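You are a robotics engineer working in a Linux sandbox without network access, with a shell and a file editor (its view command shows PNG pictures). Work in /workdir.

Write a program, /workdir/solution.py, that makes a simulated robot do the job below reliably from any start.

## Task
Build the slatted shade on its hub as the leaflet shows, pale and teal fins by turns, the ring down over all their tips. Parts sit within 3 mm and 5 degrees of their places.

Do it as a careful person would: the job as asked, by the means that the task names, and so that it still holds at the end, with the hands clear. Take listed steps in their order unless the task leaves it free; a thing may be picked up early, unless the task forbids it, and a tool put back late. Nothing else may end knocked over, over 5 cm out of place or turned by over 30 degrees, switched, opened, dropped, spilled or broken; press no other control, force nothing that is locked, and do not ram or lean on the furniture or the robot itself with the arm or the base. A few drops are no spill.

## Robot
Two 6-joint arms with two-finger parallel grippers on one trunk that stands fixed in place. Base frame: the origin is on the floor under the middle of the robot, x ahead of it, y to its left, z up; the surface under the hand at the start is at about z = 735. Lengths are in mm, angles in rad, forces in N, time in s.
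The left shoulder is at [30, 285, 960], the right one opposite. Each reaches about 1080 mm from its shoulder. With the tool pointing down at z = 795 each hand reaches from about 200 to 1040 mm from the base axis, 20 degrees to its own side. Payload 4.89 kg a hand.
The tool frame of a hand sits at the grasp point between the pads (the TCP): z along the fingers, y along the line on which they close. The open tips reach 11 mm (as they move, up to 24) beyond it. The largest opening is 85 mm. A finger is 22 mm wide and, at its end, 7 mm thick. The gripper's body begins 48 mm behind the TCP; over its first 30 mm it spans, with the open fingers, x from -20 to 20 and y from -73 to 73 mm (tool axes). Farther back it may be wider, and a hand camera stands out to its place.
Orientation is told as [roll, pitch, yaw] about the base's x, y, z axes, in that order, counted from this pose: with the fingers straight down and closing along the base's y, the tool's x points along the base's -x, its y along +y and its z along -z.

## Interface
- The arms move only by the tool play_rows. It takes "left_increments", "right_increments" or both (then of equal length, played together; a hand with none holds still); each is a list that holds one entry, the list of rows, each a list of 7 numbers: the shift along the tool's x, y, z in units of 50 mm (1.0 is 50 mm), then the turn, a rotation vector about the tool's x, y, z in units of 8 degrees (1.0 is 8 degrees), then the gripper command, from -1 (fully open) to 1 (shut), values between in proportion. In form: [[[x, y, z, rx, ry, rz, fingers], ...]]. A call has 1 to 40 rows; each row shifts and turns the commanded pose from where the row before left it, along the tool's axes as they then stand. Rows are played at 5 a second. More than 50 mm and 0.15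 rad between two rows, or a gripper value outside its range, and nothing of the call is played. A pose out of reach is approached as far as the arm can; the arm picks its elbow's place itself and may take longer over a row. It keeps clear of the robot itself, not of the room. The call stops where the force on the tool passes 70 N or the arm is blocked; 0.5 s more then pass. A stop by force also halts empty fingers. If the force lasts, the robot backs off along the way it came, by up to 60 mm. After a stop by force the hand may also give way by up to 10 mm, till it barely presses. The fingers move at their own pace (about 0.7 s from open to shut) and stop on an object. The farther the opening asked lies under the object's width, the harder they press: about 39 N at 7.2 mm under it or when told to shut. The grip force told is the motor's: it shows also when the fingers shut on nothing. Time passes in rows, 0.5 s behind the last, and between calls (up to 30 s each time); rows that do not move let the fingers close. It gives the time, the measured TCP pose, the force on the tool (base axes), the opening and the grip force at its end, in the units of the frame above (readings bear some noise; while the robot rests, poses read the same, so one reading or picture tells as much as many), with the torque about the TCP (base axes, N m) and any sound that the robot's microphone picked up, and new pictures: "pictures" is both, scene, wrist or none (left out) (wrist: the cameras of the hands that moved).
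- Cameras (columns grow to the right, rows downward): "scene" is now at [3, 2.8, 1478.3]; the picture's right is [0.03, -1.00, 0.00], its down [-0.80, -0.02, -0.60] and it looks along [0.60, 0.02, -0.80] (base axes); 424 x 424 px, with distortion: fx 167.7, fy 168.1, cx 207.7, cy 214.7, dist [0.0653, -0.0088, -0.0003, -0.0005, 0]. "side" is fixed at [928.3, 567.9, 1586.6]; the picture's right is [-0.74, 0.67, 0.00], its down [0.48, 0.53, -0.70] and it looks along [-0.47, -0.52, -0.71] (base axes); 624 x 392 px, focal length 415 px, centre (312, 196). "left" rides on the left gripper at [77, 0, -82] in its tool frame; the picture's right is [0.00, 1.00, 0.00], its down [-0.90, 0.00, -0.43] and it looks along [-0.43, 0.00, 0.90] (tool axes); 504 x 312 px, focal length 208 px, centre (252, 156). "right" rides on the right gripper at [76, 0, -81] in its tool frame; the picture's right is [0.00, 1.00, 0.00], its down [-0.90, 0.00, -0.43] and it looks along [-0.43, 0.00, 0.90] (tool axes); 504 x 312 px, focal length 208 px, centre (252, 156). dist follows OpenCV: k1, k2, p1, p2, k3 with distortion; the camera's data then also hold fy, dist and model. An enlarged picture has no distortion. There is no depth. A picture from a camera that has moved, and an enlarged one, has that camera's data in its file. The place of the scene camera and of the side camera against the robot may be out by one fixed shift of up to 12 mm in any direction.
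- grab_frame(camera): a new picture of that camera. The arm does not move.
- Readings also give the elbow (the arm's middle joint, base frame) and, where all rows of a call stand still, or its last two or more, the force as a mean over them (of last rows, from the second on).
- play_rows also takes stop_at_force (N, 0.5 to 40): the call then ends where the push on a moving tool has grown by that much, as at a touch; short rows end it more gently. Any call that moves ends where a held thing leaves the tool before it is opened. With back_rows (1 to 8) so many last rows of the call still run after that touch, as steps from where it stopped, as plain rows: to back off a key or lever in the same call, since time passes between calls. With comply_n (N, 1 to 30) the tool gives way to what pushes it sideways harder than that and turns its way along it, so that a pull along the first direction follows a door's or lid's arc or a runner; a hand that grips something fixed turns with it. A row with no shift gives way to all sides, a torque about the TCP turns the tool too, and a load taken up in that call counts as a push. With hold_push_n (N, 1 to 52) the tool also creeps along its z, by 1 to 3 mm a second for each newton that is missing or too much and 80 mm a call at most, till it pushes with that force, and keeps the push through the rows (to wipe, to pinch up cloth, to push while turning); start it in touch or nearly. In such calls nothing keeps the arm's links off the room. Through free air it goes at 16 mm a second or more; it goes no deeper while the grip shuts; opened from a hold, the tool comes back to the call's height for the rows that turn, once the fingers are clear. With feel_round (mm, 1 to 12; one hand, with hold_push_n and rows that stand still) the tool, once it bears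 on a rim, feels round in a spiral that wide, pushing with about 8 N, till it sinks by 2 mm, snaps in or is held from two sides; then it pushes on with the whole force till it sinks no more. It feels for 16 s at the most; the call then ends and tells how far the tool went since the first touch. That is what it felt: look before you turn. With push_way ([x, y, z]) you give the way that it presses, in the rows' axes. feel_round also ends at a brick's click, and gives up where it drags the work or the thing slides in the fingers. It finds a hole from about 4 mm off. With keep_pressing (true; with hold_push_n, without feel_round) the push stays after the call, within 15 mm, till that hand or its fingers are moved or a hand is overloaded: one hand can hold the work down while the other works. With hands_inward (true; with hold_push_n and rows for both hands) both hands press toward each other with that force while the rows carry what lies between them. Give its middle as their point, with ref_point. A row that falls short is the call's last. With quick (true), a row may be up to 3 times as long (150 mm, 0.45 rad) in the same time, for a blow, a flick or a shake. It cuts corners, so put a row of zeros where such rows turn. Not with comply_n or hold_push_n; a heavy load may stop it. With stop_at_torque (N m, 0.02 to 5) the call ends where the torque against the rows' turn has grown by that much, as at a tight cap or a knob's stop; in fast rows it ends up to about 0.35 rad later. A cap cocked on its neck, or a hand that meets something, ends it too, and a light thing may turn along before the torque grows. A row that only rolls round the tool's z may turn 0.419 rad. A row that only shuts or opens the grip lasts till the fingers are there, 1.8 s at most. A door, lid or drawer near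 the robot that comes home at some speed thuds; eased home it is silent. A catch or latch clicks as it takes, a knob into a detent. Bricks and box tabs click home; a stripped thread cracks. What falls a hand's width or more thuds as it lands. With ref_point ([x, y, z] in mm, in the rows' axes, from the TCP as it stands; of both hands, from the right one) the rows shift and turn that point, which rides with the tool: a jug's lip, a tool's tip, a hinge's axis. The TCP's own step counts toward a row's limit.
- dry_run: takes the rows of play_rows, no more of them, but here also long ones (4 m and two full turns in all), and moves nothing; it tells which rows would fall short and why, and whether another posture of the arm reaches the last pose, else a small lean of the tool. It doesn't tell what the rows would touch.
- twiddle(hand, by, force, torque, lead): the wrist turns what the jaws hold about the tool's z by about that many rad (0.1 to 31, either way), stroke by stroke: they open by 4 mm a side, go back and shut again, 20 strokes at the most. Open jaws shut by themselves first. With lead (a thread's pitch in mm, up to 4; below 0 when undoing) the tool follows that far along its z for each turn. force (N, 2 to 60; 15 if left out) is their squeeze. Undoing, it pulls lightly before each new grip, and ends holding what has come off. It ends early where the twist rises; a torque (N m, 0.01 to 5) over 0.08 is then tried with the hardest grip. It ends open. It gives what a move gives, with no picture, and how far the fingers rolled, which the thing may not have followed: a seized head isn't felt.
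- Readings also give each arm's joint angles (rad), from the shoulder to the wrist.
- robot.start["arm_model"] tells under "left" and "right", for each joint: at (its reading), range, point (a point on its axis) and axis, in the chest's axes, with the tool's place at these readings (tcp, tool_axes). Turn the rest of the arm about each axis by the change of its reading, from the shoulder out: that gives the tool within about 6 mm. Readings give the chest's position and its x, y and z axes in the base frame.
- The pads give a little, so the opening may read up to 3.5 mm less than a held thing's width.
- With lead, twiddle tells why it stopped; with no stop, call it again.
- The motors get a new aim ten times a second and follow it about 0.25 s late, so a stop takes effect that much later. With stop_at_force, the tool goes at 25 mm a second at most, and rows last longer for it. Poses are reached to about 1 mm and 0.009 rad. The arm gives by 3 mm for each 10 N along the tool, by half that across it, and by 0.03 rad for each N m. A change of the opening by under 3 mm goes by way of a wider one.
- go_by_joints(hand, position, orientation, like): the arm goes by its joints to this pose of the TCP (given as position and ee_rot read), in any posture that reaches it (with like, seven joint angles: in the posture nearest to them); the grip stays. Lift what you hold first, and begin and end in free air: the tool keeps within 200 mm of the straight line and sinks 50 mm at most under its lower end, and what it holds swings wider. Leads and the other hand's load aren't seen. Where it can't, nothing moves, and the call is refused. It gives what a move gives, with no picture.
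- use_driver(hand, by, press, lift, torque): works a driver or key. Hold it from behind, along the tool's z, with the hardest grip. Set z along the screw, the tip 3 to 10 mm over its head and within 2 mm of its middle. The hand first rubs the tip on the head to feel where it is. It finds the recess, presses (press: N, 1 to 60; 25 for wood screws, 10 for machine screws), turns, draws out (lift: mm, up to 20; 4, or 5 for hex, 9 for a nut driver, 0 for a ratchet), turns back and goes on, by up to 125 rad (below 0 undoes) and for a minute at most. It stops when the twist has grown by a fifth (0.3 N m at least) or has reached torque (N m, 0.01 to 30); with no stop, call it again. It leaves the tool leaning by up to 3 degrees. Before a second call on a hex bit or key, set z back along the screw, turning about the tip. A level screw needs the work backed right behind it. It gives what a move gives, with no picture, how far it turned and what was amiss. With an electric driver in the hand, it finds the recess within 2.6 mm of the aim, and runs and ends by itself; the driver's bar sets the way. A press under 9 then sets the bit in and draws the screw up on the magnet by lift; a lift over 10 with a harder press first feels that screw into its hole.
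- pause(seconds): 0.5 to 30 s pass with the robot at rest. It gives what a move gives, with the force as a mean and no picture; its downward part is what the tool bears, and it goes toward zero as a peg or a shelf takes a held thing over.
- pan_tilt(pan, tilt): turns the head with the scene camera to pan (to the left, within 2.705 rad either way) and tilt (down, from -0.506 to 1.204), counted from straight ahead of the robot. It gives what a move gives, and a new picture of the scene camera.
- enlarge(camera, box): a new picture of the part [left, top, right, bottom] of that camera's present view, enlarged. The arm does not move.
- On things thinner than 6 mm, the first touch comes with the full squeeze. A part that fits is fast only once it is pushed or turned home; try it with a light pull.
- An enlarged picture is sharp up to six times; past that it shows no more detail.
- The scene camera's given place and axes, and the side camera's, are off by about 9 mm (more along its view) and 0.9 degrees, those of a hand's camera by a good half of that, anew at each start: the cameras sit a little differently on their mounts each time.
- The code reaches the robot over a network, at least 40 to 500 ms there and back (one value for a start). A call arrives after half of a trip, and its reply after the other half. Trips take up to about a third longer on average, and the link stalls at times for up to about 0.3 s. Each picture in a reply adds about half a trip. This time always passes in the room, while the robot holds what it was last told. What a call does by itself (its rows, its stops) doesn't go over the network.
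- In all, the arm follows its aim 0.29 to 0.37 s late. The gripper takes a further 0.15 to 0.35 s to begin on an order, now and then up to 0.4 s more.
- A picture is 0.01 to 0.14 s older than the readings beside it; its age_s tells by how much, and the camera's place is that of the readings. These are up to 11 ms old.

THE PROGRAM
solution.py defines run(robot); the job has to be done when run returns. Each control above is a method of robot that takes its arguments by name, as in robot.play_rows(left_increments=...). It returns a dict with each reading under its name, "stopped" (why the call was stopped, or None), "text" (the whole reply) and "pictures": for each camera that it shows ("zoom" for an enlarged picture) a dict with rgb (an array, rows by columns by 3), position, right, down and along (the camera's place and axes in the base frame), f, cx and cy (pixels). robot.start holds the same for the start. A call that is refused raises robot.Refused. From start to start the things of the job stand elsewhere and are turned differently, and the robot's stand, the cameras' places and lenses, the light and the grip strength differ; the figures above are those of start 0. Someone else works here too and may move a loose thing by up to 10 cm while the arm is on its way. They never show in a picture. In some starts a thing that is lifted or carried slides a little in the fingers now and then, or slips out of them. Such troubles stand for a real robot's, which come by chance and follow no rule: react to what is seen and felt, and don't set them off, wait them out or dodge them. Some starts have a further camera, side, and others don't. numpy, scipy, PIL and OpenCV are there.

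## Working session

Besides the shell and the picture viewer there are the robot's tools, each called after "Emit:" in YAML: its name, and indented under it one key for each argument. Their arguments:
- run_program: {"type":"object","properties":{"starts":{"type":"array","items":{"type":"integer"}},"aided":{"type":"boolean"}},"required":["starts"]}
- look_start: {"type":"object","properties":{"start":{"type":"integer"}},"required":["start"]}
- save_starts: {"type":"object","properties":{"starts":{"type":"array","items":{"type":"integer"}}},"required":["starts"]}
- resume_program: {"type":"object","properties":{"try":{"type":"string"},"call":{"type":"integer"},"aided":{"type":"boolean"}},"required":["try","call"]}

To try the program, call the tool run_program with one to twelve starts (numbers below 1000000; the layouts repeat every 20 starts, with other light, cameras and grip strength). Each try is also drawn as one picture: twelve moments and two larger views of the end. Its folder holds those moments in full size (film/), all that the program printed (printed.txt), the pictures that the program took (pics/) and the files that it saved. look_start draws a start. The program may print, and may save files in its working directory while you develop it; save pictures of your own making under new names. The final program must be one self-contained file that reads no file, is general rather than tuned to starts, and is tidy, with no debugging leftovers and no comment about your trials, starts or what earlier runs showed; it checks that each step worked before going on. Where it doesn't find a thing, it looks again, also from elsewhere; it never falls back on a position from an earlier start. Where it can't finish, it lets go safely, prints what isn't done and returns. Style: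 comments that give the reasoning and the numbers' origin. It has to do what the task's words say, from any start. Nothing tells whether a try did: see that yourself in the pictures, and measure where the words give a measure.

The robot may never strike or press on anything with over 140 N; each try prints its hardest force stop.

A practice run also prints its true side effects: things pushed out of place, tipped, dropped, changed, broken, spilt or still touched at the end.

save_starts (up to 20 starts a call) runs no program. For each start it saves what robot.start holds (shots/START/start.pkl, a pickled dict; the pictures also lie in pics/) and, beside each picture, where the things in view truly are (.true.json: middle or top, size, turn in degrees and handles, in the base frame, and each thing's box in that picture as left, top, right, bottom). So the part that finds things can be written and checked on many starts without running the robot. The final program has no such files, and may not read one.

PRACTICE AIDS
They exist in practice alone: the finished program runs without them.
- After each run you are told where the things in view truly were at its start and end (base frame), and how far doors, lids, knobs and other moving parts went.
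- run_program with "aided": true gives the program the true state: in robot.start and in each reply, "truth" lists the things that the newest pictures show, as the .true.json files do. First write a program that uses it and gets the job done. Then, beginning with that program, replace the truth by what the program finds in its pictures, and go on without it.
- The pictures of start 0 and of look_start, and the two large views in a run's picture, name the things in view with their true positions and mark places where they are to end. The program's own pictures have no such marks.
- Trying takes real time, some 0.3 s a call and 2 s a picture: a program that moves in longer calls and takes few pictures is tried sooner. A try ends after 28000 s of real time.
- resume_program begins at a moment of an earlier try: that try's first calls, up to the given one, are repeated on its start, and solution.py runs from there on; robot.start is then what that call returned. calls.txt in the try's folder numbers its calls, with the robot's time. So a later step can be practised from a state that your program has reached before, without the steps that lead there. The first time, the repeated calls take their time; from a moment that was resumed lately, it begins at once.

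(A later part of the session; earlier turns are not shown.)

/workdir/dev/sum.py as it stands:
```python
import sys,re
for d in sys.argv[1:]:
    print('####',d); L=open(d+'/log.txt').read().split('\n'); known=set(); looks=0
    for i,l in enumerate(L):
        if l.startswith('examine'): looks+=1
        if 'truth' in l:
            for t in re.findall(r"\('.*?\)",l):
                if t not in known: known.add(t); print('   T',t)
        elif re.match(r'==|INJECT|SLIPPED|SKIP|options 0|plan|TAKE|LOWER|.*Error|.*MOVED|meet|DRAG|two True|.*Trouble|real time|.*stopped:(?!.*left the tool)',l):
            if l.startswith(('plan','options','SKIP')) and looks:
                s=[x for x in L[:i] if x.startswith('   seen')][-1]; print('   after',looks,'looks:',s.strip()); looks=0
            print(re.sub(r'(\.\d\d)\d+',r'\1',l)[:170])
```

Emit:
run_program:
  starts: [1,2,3,4,5,7,8,9]
  aided: true

```text
start 1: the program ran to its end; ended at 1246 s after 455 calls; force stops 0; side effects: none; picture: runs/021_start1/film.png
truly, at the start (base frame, mm): slotted oak hub middle [580.0, 30.0, 750.0], turned -121.0 degrees; pale fin middle [563.0, 401.0, 821.0], turned 0.0 degrees; teal fin middle [563.0, 337.0, 821.0], turned 0.0 degrees; pale fin middle [563.0, 209.0, 821.0], turned 0.0 degrees; teal fin middle [563.0, 273.0, 821.0], turned 0.0 degrees; pale fin middle [563.0, -287.0, 821.0], turned 0.0 degrees; teal fin middle [563.0, -159.0, 821.0], turned 0.0 degrees; pale fin middle [563.0, -223.0, 821.0], turned 0.0 degrees; teal fin middle [563.0, -351.0, 821.0], turned 0.0 degrees; linen liner middle [806.0, 256.0, 792.0], turned 104.0 degrees; slotted oak ring middle [696.0, -255.0, 760.0], turned -90.0 degrees; ring board middle [636.0, -255.0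, 747.0], turned -90.0 degrees; liner board middle [636.0, 305.0, 747.0], turned -90.0 degrees
truly, at the end (base frame, mm): slotted oak hub middle [580.0, 30.0, 750.0], turned -121.0 degrees; pale fin middle [645.0, 46.0, 819.0], turned 14.0 degrees; teal fin middle [545.0, -27.0, 819.0], turned -121.0 degrees; pale fin middle [514.0, 14.0, 819.0], turned -166.0 degrees; teal fin middle [615.0, 88.0, 819.0], turned 59.0 degrees; pale fin middle [564.0, 95.0, 819.0], turned 104.0 degrees; teal fin middle [637.0, -5.0, 819.0], turned -31.0 degrees; pale fin middle [596.0, -35.0, 819.0], turned -76.0 degrees; teal fin middle [523.0, 65.0, 819.0], turned 149.0 degrees; linen liner middle [580.0, 31.0, 809.0], turned 104.0 degrees; slotted oak ring middle [580.0, 30.0, 886.0], turned -76.0 degrees
DONE

start 2: the program ran to its end; ended at 939 s after 383 calls; force stops 0; side effects: none; picture: runs/021_start2/film.png
truly, at the start (base frame, mm): slotted oak hub middle [577.0, 2.0, 750.0], turned -88.0 degrees; pale fin middle [513.0, 401.0, 821.0], turned 0.0 degrees; teal fin middle [513.0, 337.0, 821.0], turned 0.0 degrees; pale fin middle [513.0, 209.0, 821.0], turned 0.0 degrees; teal fin middle [513.0, 273.0, 821.0], turned 0.0 degrees; pale fin middle [513.0, -287.0, 821.0], turned 0.0 degrees; teal fin middle [513.0, -159.0, 821.0], turned 0.0 degrees; pale fin middle [513.0, -223.0, 821.0], turned 0.0 degrees; teal fin middle [513.0, -351.0, 821.0], turned 0.0 degrees; linen liner middle [692.0, 263.0, 796.0], turned -56.0 degrees; slotted oak ring middle [646.0, -255.0, 760.0], turned -90.0 degrees; liner board middle [586.0, 305.0, 747.0], turned -90.0 degrees; ring board middle [586.0, -255.0, 747.0], turned -90.0 degrees; slatted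 shade leaflet middle [948.0, 56.0, 868.0], turned -92.0 degrees
truly, at the end (base frame, mm): slotted oak hub middle [576.0, 2.0, 750.0], turned -88.0 degrees; pale fin middle [644.0, 4.0, 819.0], turned 2.0 degrees; teal fin middle [622.0, 51.0, 819.0], turned 48.0 degrees; pale fin middle [510.0, -1.0, 819.0], turned -177.0 degrees; teal fin middle [531.0, -48.0, 819.0], turned -133.0 degrees; pale fin middle [574.0, 69.0, 819.0], turned 93.0 degrees; teal fin middle [626.0, -44.0, 819.0], turned -43.0 degrees; pale fin middle [579.0, -65.0, 819.0], turned -88.0 degrees; teal fin middle [527.0, 47.0, 819.0], turned 137.0 degrees; linen liner middle [577.0, 1.0, 809.0], turned -55.0 degrees; slotted oak ring middle [577.0, 2.0, 886.0], turned 137.0 degrees; liner board middle [586.0, 305.0, 747.0], turned -90.0 degrees
DONE

start 3: the program ran to its end; ended at 1126 s after 424 calls; force stops 0; side effects: none; picture: runs/021_start3/film.png
truly, at the start (base frame, mm): slotted oak hub middle [587.0, 7.0, 750.0], turned -89.0 degrees; pale fin middle [513.0, 401.0, 821.0], turned 0.0 degrees; teal fin middle [513.0, 337.0, 821.0], turned 0.0 degrees; pale fin middle [513.0, 209.0, 821.0], turned 0.0 degrees; teal fin middle [513.0, 273.0, 821.0], turned 0.0 degrees; pale fin middle [511.0, -286.0, 821.0], turned 0.0 degrees; teal fin middle [512.0, -158.0, 821.0], turned 0.0 degrees; pale fin middle [511.0, -222.0, 821.0], turned 0.0 degrees; teal fin middle [511.0, -350.0, 821.0], turned 0.0 degrees; linen liner middle [700.0, 237.0, 796.0], turned -44.0 degrees; slotted oak ring middle [644.0, -254.0, 760.0], turned -90.0 degrees; ring board middle [584.0, -254.0, 747.0], turned -90.0 degrees; liner board middle [586.0, 305.0, 747.0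], turned -90.0 degrees
truly, at the end (base frame, mm): slotted oak hub middle [587.0, 7.0, 750.0], turned -89.0 degrees; pale fin middle [655.0, 8.0, 819.0], turned 0.0 degrees; teal fin middle [634.0, 55.0, 819.0], turned 46.0 degrees; pale fin middle [520.0, 6.0, 819.0], turned -179.0 degrees; teal fin middle [541.0, -41.0, 819.0], turned -134.0 degrees; pale fin middle [586.0, 74.0, 819.0], turned 91.0 degrees; teal fin middle [635.0, -40.0, 819.0], turned -44.0 degrees; pale fin middle [588.0, -60.0, 819.0], turned -89.0 degrees; teal fin middle [539.0, 53.0, 819.0], turned 136.0 degrees; linen liner middle [587.0, 6.0, 809.0], turned -42.0 degrees; slotted oak ring middle [587.0, 7.0, 886.0], turned -134.0 degrees; liner board middle [586.0, 305.0, 747.0], turned -90.0 degrees
DONE

start 4: the program ran to its end; ended at 949 s after 394 calls; force stops 0; side effects: none; picture: runs/021_start4/film.png
truly, at the start (base frame, mm): slotted oak hub middle [591.0, 22.0, 750.0], turned 129.0 degrees; pale fin middle [563.0, 401.0, 821.0], turned 0.0 degrees; teal fin middle [563.0, 337.0, 821.0], turned 0.0 degrees; pale fin middle [563.0, 209.0, 821.0], turned 0.0 degrees; teal fin middle [563.0, 273.0, 821.0], turned 0.0 degrees; pale fin middle [563.0, -287.0, 821.0], turned 0.0 degrees; teal fin middle [563.0, -159.0, 821.0], turned 0.0 degrees; pale fin middle [563.0, -223.0, 821.0], turned 0.0 degrees; teal fin middle [563.0, -351.0, 821.0], turned 0.0 degrees; linen liner middle [652.0, 378.0, 796.0], turned 180.0 degrees; slotted oak ring middle [696.0, -255.0, 760.0], turned -90.0 degrees; liner board middle [636.0, 305.0, 747.0], turned -90.0 degrees; ring board middle [636.0, -255.0, 747.0], turned -90.0 degrees
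truly, at the end (base frame, mm): slotted oak hub middle [591.0, 22.0, 750.0], turned 129.0 degrees; pale fin middle [643.0, 63.0, 819.0], turned 39.0 degrees; teal fin middle [583.0, -45.0, 819.0], turned -96.0 degrees; pale fin middle [538.0, -20.0, 819.0], turned -142.0 degrees; teal fin middle [598.0, 88.0, 819.0], turned 83.0 degrees; pale fin middle [549.0, 74.0, 819.0], turned 128.0 degrees; teal fin middle [657.0, 14.0, 819.0], turned -6.0 degrees; pale fin middle [632.0, -31.0, 819.0], turned -51.0 degrees; teal fin middle [524.0, 29.0, 819.0], turned 173.0 degrees; linen liner middle [591.0, 22.0, 809.0], turned -150.0 degrees; slotted oak ring middle [590.0, 22.0, 886.0], turned -96.0 degrees
DONE

start 5: the program ran to its end; ended at 673 s after 302 calls; force stops 0; side effects: none; picture: runs/021_start5/film.png
truly, at the start (base frame, mm): slotted oak hub middle [674.0, -66.0, 750.0], turned -90.0 degrees; pale fin middle [563.0, 351.0, 821.0], turned 0.0 degrees; teal fin middle [563.0, 287.0, 821.0], turned 0.0 degrees; pale fin middle [563.0, 159.0, 821.0], turned 0.0 degrees; teal fin middle [563.0, 223.0, 821.0], turned 0.0 degrees; pale fin middle [563.0, -337.0, 821.0], turned 0.0 degrees; teal fin middle [563.0, -209.0, 821.0], turned 0.0 degrees; pale fin middle [563.0, -273.0, 821.0], turned 0.0 degrees; teal fin middle [563.0, -401.0, 821.0], turned 0.0 degrees; linen liner middle [750.0, 234.0, 796.0], turned 168.0 degrees; slotted oak ring middle [696.0, -305.0, 760.0], turned -90.0 degrees; ring board middle [636.0, -305.0, 747.0], turned -90.0 degrees; liner board middle [636.0, 255.0, 747.0], turned -90.0 degrees; slatted shade leaflet middle [962.0, 49.0, 868.0], turned -86.0 degrees
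truly, at the end (base frame, mm): slotted oak hub middle [674.0, -66.0, 750.0], turned -90.0 degrees; pale fin middle [674.0, 2.0, 819.0], turned 90.0 degrees; teal fin middle [722.0, -18.0, 819.0], turned 45.0 degrees; pale fin middle [608.0, -66.0, 819.0], turned -180.0 degrees; teal fin middle [627.0, -113.0, 819.0], turned -135.0 degrees; pale fin middle [742.0, -66.0, 819.0], turned 0.0 degrees; teal fin middle [627.0, -18.0, 819.0], turned 135.0 degrees; pale fin middle [674.0, -133.0, 819.0], turned -90.0 degrees; teal fin middle [722.0, -113.0, 819.0], turned -45.0 degrees; linen liner middle [675.0, -66.0, 809.0], turned 168.0 degrees; slotted oak ring middle [675.0, -65.0, 886.0], turned -90.0 degrees
DONE

start 7: the program ran to its end; ended at 634 s after 198 calls; force stops 0; side effects: sl fin2 on the floor; picture: runs/021_start7/film.png
truly, at the start (base frame, mm): slotted oak hub middle [540.0, 18.0, 750.0], turned 156.0 degrees; pale fin middle [513.0, 401.0, 821.0], turned 0.0 degrees; teal fin middle [513.0, 337.0, 821.0], turned 0.0 degrees; pale fin middle [513.0, 209.0, 821.0], turned 0.0 degrees; teal fin middle [513.0, 273.0, 821.0], turned 0.0 degrees; pale fin middle [513.0, -287.0, 821.0], turned 0.0 degrees; teal fin middle [513.0, -159.0, 821.0], turned 0.0 degrees; pale fin middle [513.0, -223.0, 821.0], turned 0.0 degrees; teal fin middle [513.0, -351.0, 821.0], turned 0.0 degrees; linen liner middle [632.0, 299.0, 796.0], turned -80.0 degrees; slotted oak ring middle [646.0, -255.0, 760.0], turned -90.0 degrees; liner board middle [586.0, 305.0, 747.0], turned -90.0 degrees; ring board middle [586.0, -255.0, 747.0], turned -90.0 degrees; slatted shade leaflet middle [987.0, 129.0, 868.0], turned -103.0 degrees
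truly, at the end (base frame, mm): slotted oak hub middle [540.0, 18.0, 750.0], turned 156.0 degrees; pale fin middle [513.0, 401.0, 821.0], turned 0.0 degrees; teal fin middle [513.0, 337.0, 821.0], turned 0.0 degrees; pale fin middle [289.0, 197.0, 3.0], turned -81.0 degrees; teal fin middle [513.0, 273.0, 821.0], turned 0.0 degrees; pale fin middle [513.0, -287.0, 821.0], turned 0.0 degrees; teal fin middle [513.0, -159.0, 821.0], turned 0.0 degrees; pale fin middle [513.0, -223.0, 821.0], turned 0.0 degrees; teal fin middle [513.0, -351.0, 821.0], turned 0.0 degrees; linen liner middle [540.0, 18.0, 809.0], turned -39.0 degrees; slotted oak ring middle [646.0, -255.0, 760.0], turned -90.0 degrees; liner board middle [586.0, 305.0, 747.0], turned -90.0 degrees; ring board middle [586.0, -255.0, 747.0], turned -90.0 degrees
TROUBLE the fin was not found

start 8: the program ran to its end; ended at 950 s after 346 calls; force stops 0; side effects: none; picture: runs/021_start8/film.png
truly, at the start (base frame, mm): slotted oak hub middle [697.0, -51.0, 750.0], turned 2.0 degrees; pale fin middle [613.0, 351.0, 821.0], turned 0.0 degrees; teal fin middle [613.0, 287.0, 821.0], turned 0.0 degrees; pale fin middle [613.0, 159.0, 821.0], turned 0.0 degrees; teal fin middle [613.0, 223.0, 821.0], turned 0.0 degrees; pale fin middle [613.0, -337.0, 821.0], turned 0.0 degrees; teal fin middle [613.0, -209.0, 821.0], turned 0.0 degrees; pale fin middle [613.0, -273.0, 821.0], turned 0.0 degrees; teal fin middle [613.0, -401.0, 821.0], turned 0.0 degrees; linen liner middle [553.0, 72.0, 787.0], turned -108.0 degrees; slotted oak ring middle [746.0, -305.0, 760.0], turned -90.0 degrees; ring board middle [686.0, -305.0, 747.0], turned -90.0 degrees; liner board middle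 [686.0, 255.0, 747.0], turned -90.0 degrees
truly, at the end (base frame, mm): slotted oak hub middle [697.0, -51.0, 750.0], turned 2.0 degrees; pale fin middle [695.0, 16.0, 819.0], turned 92.0 degrees; teal fin middle [652.0, -100.0, 819.0], turned -133.0 degrees; pale fin middle [631.0, -53.0, 819.0], turned -178.0 degrees; teal fin middle [743.0, -2.0, 819.0], turned 47.0 degrees; pale fin middle [700.0, -118.0, 819.0], turned -88.0 degrees; teal fin middle [613.0, -209.0, 821.0], turned 0.0 degrees; pale fin middle [764.0, -48.0, 819.0], turned 2.0 degrees; teal fin middle [868.0, 356.0, 764.0], turned 180.0 degrees; linen liner middle [698.0, -51.0, 809.0], turned -104.0 degrees; slotted oak ring middle [746.0, -305.0, 760.0], turned -90.0 degrees
TROUBLE the left hand fell 5 mm short

start 9: the program ran to its end; ended at 1765 s after 569 calls; force stops 0; side effects: none; picture: runs/021_start9/film.png
truly, at the start (base frame, mm): slotted oak hub middle [726.0, 23.0, 750.0], turned -96.0 degrees; pale fin middle [663.0, 401.0, 821.0], turned 0.0 degrees; teal fin middle [663.0, 337.0, 821.0], turned 0.0 degrees; pale fin middle [663.0, 209.0, 821.0], turned 0.0 degrees; teal fin middle [663.0, 273.0, 821.0], turned 0.0 degrees; pale fin middle [642.0, -288.0, 821.0], turned -2.0 degrees; teal fin middle [646.0, -160.0, 821.0], turned -2.0 degrees; pale fin middle [644.0, -224.0, 821.0], turned -2.0 degrees; teal fin middle [640.0, -352.0, 821.0], turned -2.0 degrees; linen liner middle [861.0, 341.0, 796.0], turned 96.0 degrees; slotted oak ring middle [776.0, -260.0, 760.0], turned -92.0 degrees; liner board middle [736.0, 305.0, 747.0], turned -90.0 degrees; ring board middle [716.0, -258.0, 747.0], turned -92.0 degrees
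truly, at the end (base frame, mm): slotted oak hub middle [726.0, 23.0, 750.0], turned -96.0 degrees; pale fin middle [674.0, -19.0, 819.0], turned -141.0 degrees; teal fin middle [792.0, 16.0, 819.0], turned -6.0 degrees; pale fin middle [777.0, 66.0, 819.0], turned 39.0 degrees; teal fin middle [732.0, 90.0, 819.0], turned 84.0 degrees; pale fin middle [768.0, -29.0, 819.0], turned -51.0 degrees; teal fin middle [719.0, -43.0, 819.0], turned -96.0 degrees; pale fin middle [683.0, 75.0, 819.0], turned 129.0 degrees; teal fin middle [659.0, 30.0, 819.0], turned 174.0 degrees; linen liner middle [726.0, 23.0, 809.0], turned 86.0 degrees; slotted oak ring middle [726.0, 23.0, 886.0], turned 174.0 degrees
DONE
```

```bash
cd /workdir; python3 dev/sum.py runs/021_start* | grep -v '^== fin\|^   T' | cut -c1-150
```

```text
#### runs/021_start1
== liner call 65
   after 2 looks: seen [806.18 255.59 792.43] 12 0.69 0.35
plan left [813.35 255.61 825.95] [-0.21 12.07 -0.81] passes 0 w 59.0 75.0 back 0.0
INJECT drop in row 8 of 16 from [662.6 402.9 952.5]
SLIPPED [ 600.9  200.1 1056.2] t 309.0 call 123
   after 1 looks: seen [729.3   88.08 738.97] 90 0.73 0.46
plan left [724.67  95.26 756.97] [-1.31  0.01 40.19] passes 1 w 38.9 54.9 back 5.0
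meet 49.91 [  2.84 -44.84 -94.02] [44.91 -0.09  0.09]
LOWER miss
LOWER miss
INJECT drop in row 7 of 15 from [ 597.3  200.2 1060.4]
SLIPPED [ 567.8   73.1 1050.7] t 778.4 call 293
   after 1 looks: seen [477.15 174.39 744.9 ] 99 0.7 0.39
plan left [497.95 151.38 764.94] [  5.44   8.51 -20.11] passes 1 w 38.6 54.6 back 3.2
meet 48.41 [ 21.9   51.15 117.3 ] [54.33  3.52 -2.52]
== ring call 398
plan right [ 677.48 -299.95  777.84] [ -0.05  -0.02 -22.41] passes 0 w 34.5 50.5 back 3.7
INJECT drop in row 0 of 8 from [ 598.9 -249.9 1060.3]
SLIPPED [ 584.2 -147.6 1020. ] t 1133.0 call 415
   after 1 looks: seen [ 596.11 -213.3   763.34] 2 1.0 0.52
plan right [ 599.06 -164.6   776.81] [-0.18  2.23 -2.85] passes 0 w 34.5 50.5 back 0.0
real time 1728.32 cpu 70.12
#### runs/021_start2
== liner call 64
   after 2 looks: seen [691.77 263.27 796.83] 0 0.67 0.38
plan left [691.88 263.29 831.11] [-0.04  0.17 -6.21] passes 0 w 59.0 75.0 back 0.0
   after 1 looks: seen [634.62 236.57 796.38] 0 0.73 0.43
plan left [634.55 236.57 830.67] [ 0.   -0.12 -0.95] passes 0 w 59.0 75.0 back 0.0
two True
two True
INJECT drop in row 0 of 8 from [ 599.7 -166.  1058.9]
SLIPPED [ 593.7 -115.8 1054.1] t 350.7 call 156
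   after 1 looks: seen [ 687.33 -169.13  771.83] 92 0.75 0.33
plan right [ 688.27 -169.23  779.94] [ 0.42 -1.05 -2.7 ] passes 1 w 5.8 21.8 back 4.2
meet 50.11 [ -0.09 -45.97  90.12] [-2.04 45.93 87.16]
two True
two True
two True
two True
== ring call 324
plan right [ 600.98 -236.32  773.41] [ 0.04  0.2  67.51] passes 0 w 34.5 50.5 back 0.0
   after 1 looks: seen [ 655.82 -256.04  759.43] 0 0.98 0.52
plan right [ 673.97 -301.28  776.46] [ 0.01  0.12 21.82] passes 0 w 34.5 50.5 back 3.4
INJECT drop in row 2 of 10 from [ 596.1 -277.6 1058.9]
SLIPPED [ 568.2 -110.2  991.8] t 842.0 call 344
   after 1 looks: seen [ 593.43 -148.8   756.39] 8 0.99 0.5
plan right [ 547.33 -143.8   776.98] [ 7.87  0.69 84.11] passes 0 w 34.5 50.5 back 0.4
real time 1370.75 cpu 61.95
#### runs/021_start3
== liner call 64
   after 2 looks: seen [699.9  237.38 796.94] 0 0.65 0.4
plan left [699.89 237.4  831.22] [-0.03 -0.02 -1.6 ] passes 0 w 59.0 75.0 back 0.0
INJECT drop in row 2 of 10 from [ 607.2  174.9 1061. ]
SLIPPED [ 590.4  144.  1056.3] t 232.4 call 96
   after 1 looks: seen [726.34 111.06 762.34] 92 0.79 0.38
plan left [727.31 110.72 766.28] [ -0.07  -0.87 -19.72] passes 1 w 5.8 21.8 back 0.0
meet 50.11 [ -0.05 -46.23 -89.93] [  1.13 -46.22  88.43]
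LOWER early [-1.84  0.74 19.18]
two True
INJECT drop in row 1 of 9 from [513.2 337.7 884.3]
SLIPPED [612.8 339.2 954.6] t 700.5 call 271
   after 1 looks: seen [839.33 339.84 765.49] 88 0.89 0.38
plan left [837.88 339.79 785.52] [ 0.1  -1.01  0.86] passes 1 w 5.8 21.8 back 0.0
meet 50.17 [ 0.02 43.61 90.02] [ -0.33 -43.61  90.47]
two True
== ring call 372
plan right [ 662.62 -299.43  777.07] [-0.07  0.02 22.3 ] passes 0 w 34.5 50.5 back 3.5
INJECT drop in row 0 of 8 from [ 607.1 -272.9 1058.5]
SLIPPED [ 590.  -172.  1017.4] t 1018.4 call 383
   after 1 looks: seen [ 605.81 -246.85  759.99] 0 0.99 0.52
plan right [ 605.11 -295.58  773.67] [-0.05  0.06 -0.85] passes 0 w 34.5 50.5 back 0.0
real time 1563.06 cpu 69.47
#### runs/021_start4
== liner call 64
   after 2 looks: seen [651.82 378.64 796.93] 0 0.65 0.36
plan left [651.86 378.65 831.22] [ -0.05   0.05 -36.52] passes 0 w 59.0 75.0 back 0.0
INJECT drop in row 1 of 9 from [ 663.4 -287.3  952.2]
SLIPPED [ 638.1 -215.9 1057.6] t 313.4 call 149
   after 1 looks: seen [ 838.54 -330.67  739.31] 90 0.65 0.35
plan right [ 834.91 -322.84  756.19] [-1.68 -0.05 32.01] passes 1 w 38.9 54.9 back 4.0
meet 50.40 [  2.84 -44.87  85.97] [-44.94   0.68   0.68]
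two True
two True
== ring call 324
plan right [ 714.68 -299.91  776.92] [-0.13 -0.11 22.52] passes 0 w 34.5 50.5 back 3.1
SLIPPED [ 703.2 -295.3 1057.4] t 760.3 call 331
   after 2 looks: seen [ 730.77 -320.02  756.87] 8 0.97 0.49
plan right [ 712.   -277.67  779.68] [ 7.02 -2.85 22.5 ] passes 0 w 34.5 50.5 back 3.4
SLIPPED [ 711.8 -277.5  802.9] t 869.9 call 359
   after 1 looks: seen [ 729.66 -317.61  756.92] 8 0.97 0.49
plan right [ 710.04 -275.78  780.08] [ 7.28 -3.08 23.58] passes 0 w 34.5 50.5 back 3.5
real time 1389.10 cpu 86.47
#### runs/021_start5
== liner call 64
   after 2 looks: seen [749.68 234.54 796.56] 0 0.63 0.38
plan left [749.69 234.65 830.84] [-0.18  0.02 -1.4 ] passes 0 w 59.0 75.0 back 0.0
INJECT drop in row 3 of 11 from [ 673.4  -66.4 1023.1]
SLIPPED [674.2 -65.6 890.4] t 166.3 call 78
two True
two True
two True
== ring call 282
   after 1 looks: seen [675.01 -66.12 809.83] 0 0.75 0.39
plan right [ 677.53 -259.75  776.75] [-0.06  0.17 22.41] passes 0 w 34.5 50.5 back 3.4
real time 930.79 cpu 21.15
#### runs/021_start7
== liner call 65
   after 2 looks: seen [631.73 299.59 796.75] 0 0.72 0.39
plan left [631.76 299.62 831.03] [-0.04  0.05  1.98] passes 0 w 59.0 75.0 back 0.0
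INJECT drop in row 5 of 13 from [633.  299.  921.1]
SLIPPED [ 560.5  189.2 1056.5] t 156.0 call 72
   after 1 looks: seen [590.27 264.99 797.01] 0 0.78 0.38
plan left [590.27 265.06 831.3 ] [ -0.09  -0.06 -30.71] passes 0 w 59.0 75.0 back 0.0
SLIPPED [614.3 209.4 953.7] t 275.6 call 120
   after 1 looks: seen [426.1  142.25 742.17] 91 0.79 0.45
plan left [423.06 149.1  756.64] [  -2.7     1.77 -167.99] passes 1 w 38.9 54.9 back 0.0
INJECT drop in row 7 of 15 from [399.3 174.8 850.5]
SLIPPED [ 433.7  178.6 1060.3] t 362.4 call 145
    raise Trouble(f"the {part.name} was not found")
<run_path>.Trouble: the fin was not found
real time 948.72 cpu 245.86
#### runs/021_start8
== liner call 64
   after 2 looks: seen [552.91  72.36 787.62] 0 0.83 0.44
plan left [552.97  72.35 821.91] [ 0.01  0.11 -2.08] passes 0 w 59.0 75.0 back 0.0
two True
INJECT drop in row 6 of 14 from [ 719.1  120.7 1058.9]
SLIPPED [ 703.6   53.3 1045. ] t 292.6 call 122
   after 2 looks: seen [701.49 212.02 747.16] 90 0.75 0.46
plan left [708.33 207.79 764.82] [-0.38  0.42 49.55] passes 1 w 38.9 54.9 back 4.5
meet 50.42 [ -2.8  -44.42 -86.  ] [44.49 -0.39  0.4 ]
two True
two True
INJECT drop in row 6 of 14 from [ 713.8 -402.   954. ]
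SLIPPED [ 718.9 -220.  1062.5] t 776.4 call 299
   after 1 looks: seen [ 801.38 -220.45  747.65] 90 0.61 0.37
plan right [ 804.71 -212.94  764.69] [ -0.28  -0.05 -16.38] passes 1 w 38.9 46.9 back 3.9
meet 0.01 [  2.83 -44.85  60.99] [ 44.92   0.19 154.81]
    raise Trouble(f"the {hand} hand fell {distance:.0f} mm short")
<run_path>.Trouble: the left hand fell 5 mm short
real time 1441.96 cpu 151.37
#### runs/021_start9
== liner call 64
   after 2 looks: seen [860.9  340.95 796.06] 0 0.66 0.38
plan left [861.06 341.1  830.34] [-0.24  0.27  3.2 ] passes 0 w 59.0 75.0 back 0.0
INJECT drop in row 0 of 8 from [ 728.3   21.8 1024. ]
SLIPPED [726.4  23.2 950.1] t 180.3 call 77
two True
INJECT drop in row 1 of 9 from [ 743.1 -292.4  951.1]
SLIPPED [ 743.6 -217.5 1061.8] t 348.8 call 145
   after 2 looks: seen [ 866.3  -327.35  747.  ] 97 0.59 0.36
plan right [ 893.63 -310.86  759.41] [ 5.44  2.58 55.83] passes 2 w 34.2 50.2 back 2.7
meet 52.26 [43.26  1.59 -1.69] [-43.26   1.71   1.82]
meet 49.68 [ -0.63 -54.95 -89.23] [ -1.59  54.94 -91.94]
SLIPPED [ 739.9 -226.8  952.7] t 586.8 call 223
   after 1 looks: seen [ 744.15 -177.61  763.48] 79 0.68 0.4
plan right [ 727.31 -172.59  774.72] [ -5.28   6.56 -48.02] passes 1 w 39.0 55.0 back 0.0
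meet 51.22 [  6.33 -35.9   79.29] [-36.29  -2.6   -3.54]
SLIPPED [ 734.   173.1 1019. ] t 690.4 call 250
   after 1 looks: seen [712.35 201.47 748.  ] 90 0.76 0.39
plan left [702.9  154.59 763.99] [ 2.65  1.14 54.92] passes 1 w 36.2 44.2 back 2.5
meet 47.73 [  24.67  -38.86 -126.2 ] [44.93  1.76 -1.76]
two True
INJECT drop in row 7 of 15 from [ 740.9 -353.2  953.3]
SLIPPED [ 746.1 -146.3 1059.5] t 1002.8 call 360
   after 1 looks: seen [ 855.2  -139.    747.36] 91 0.62 0.36
plan right [ 866.57 -131.75  764.12] [-1.02  0.53 -8.05] passes 2 w 37.9 53.9 back 3.7
meet 52.54 [ 34.81  30.15 -35.85] [-44.76  -0.75  -0.75]
meet 49.32 [  1.01 -64.26 -91.12] [  1.73  64.25 -88.08]
INJECT drop in row 7 of 15 from [ 746.7 -146.  1060.2]
SLIPPED [ 726.9  -74.3 1046.3] t 1249.8 call 434
   after 5 looks: seen [ 824.08 -187.15  770.94] 92 0.81 0.36
plan right [ 803.02 -167.73  779.28] [  0.09  -2.1  -42.7 ] passes 1 w 5.8 21.8 back 0.0
meet 49.90 [ -0.32 -46.63  90.45] [-5.26 46.4  82.76]
== ring call 507
plan right [ 793.53 -305.41  776.83] [-0.07  0.   20.92] passes 0 w 34.5 50.5 back 3.7
INJECT drop in row 5 of 13 from [ 747.6 -258.  1058.7]
SLIPPED [705.5 -19.3 962.2] t 1604.4 call 520
   after 2 looks: seen [ 795.25 -174.12  753.4 ] 7 0.99 0.52
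plan right [ 777.72 -217.53  772.66] [ -6.76  -2.37 -21.01] passes 0 w 34.5 50.5 back 0.0
real time 2549.90 cpu 295.71
```

```bash
cd /workdir; grep -n -A40 'plan right \[ 804.71' runs/021_start8/log.txt | grep -v '  ~\|  ^^' | cut -c1-170; echo; grep -B6 -A8 'LOWER miss' runs/021_start1/log.txt | cut -c1-150; echo; grep -B6 -A6 'LOWER early' runs/021_start3/log.txt | cut -c1-150
```

```text
128:plan right [ 804.71 -212.94  764.69] [ -0.28  -0.05 -16.38] passes 1 w 38.9 46.9 back 3.9
129-   stands Fin 0.4
130-   at grip [2.59 1.94 2.41] False
131-gripped 39.6 21.3 [ 0.1 -0.4 -0.7] t 855.4 call 320
132-in hand right [ 2.17  0.    3.09  0.26 -0.18  0.01] 0.81 w 39.6
133-meet 0.01096672380118946 [  2.83 -44.85  60.99] [ 44.92   0.19 154.81]
134-   at grip [-0.11  0.22 -0.86] False
135-gripped 5.9 21.5 [ 0.1 -0.3  0.8] t 893.7 call 330
136-in hand left [ 1.04  0.   -1.27 -0.   -1.61  0.  ] 0.89 w 5.9
137-Traceback (most recent call last):
138-  File "solution.py", line 1629, in run
139-    JOB=Job(REC); JOB.build()
141-  File "solution.py", line 1544, in build
142-    self.steps()
144-  File "solution.py", line 1553, in steps
145-    self.put_fins("teal", (1, 3, 5, 7))
147-  File "solution.py", line 1530, in put_fins
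148-    self.put(self.fin, [in_hub(slot)], partial(self.take_from_rack, hand, index))
150-  File "solution.py", line 1610, in _put2
151-    try: _put(self,part,seats,take)
153-  File "solution.py", line 1495, in put
154-    place = self.set_down(part, hand, held, seats)
155-  File "solution.py", line 1448, in set_down
156-    held, place = self.hover(part, hand, held, seats)
158-  File "solution.py", line 1406, in hover
159-    body.travel(hand, shift(z=rise) @ scene.hub @ seat @ inv(held), OVER)
161-  File "solution.py", line 774, in travel
162-    self.move(hand, up, over, goal, within=within)
164-  File "solution.py", line 768, in move
165-    raise Trouble(f"the {hand} hand fell {distance:.0f} mm short")
166-<run_path>.Trouble: the left hand fell 5 mm short
167-
168-real time 1441.9626536369324 cpu 151.377882803

meet 49.91408491009046 [  2.84 -44.84 -94.02] [44.91 -0.09  0.09]
   at grip [-1.66 -0.65 -2.19] False
gripped 6.1 30.4 [0.4 1.  0.9] t 437.1 call 156
in hand right [ 0.38 -0.   -1.96 -0.   -0.53  0.  ] 0.97 w 6.1
hub right [579.34  30.07 757.79] 13.88 1.0
  down [-0.47  1.42 11.79] 0.1 F [1.2 0.2 1. ] t 485.6
LOWER miss
  down [ 0.83  0.32 11.89] 0.1 F [-0.2  0.1  1.5] t 499.5
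LOWER miss
in hand right [-0.03 -0.    6.41  0.    1.34 -0.  ] 0.87 w 6.1
hub right [579.03  29.97 757.79] 13.93 1.0
  down [ 1.54  0.23 -0.4 ] 0.21 F [-0.4 -0.2  0.8] t 540.9
   stands Fin 0.32
== fin right 1 pale 2 104 50 call 205
two False
rack right [ 552.42 -254.81  759.79] 0.02 0.71
   stands Fin 0.29

in hand left [ 0.42  0.    0.35  1.08 -0.4  -0.  ] 0.84 w 5.8
meet 50.11779425616285 [ -0.05 -46.23 -89.93] [  1.13 -46.22  88.43]
   at grip [-1.63  0.36 -1.74] False
gripped 6.3 32.8 [ 1.4  1.3 -0.5] t 352.6 call 128
in hand right [-1.47 -0.   -1.38  0.   -0.23 -0.  ] 0.91 w 6.3
hub right [587.11   7.16 757.02] 0.58 1.0
LOWER early [-1.84  0.74 19.18]
in hand right [-0.19  0.    5.92  0.    0.25 -0.  ] 0.97 w 6.3
hub right [587.13   6.65 757.02] 0.59 1.0
  down [-0.03 -0.02  0.23] 0.26 F [0.  0.7 0. ] t 425.5
   stands Fin 0.38
== fin left 3 pale 0 1 60 call 159
two False
```

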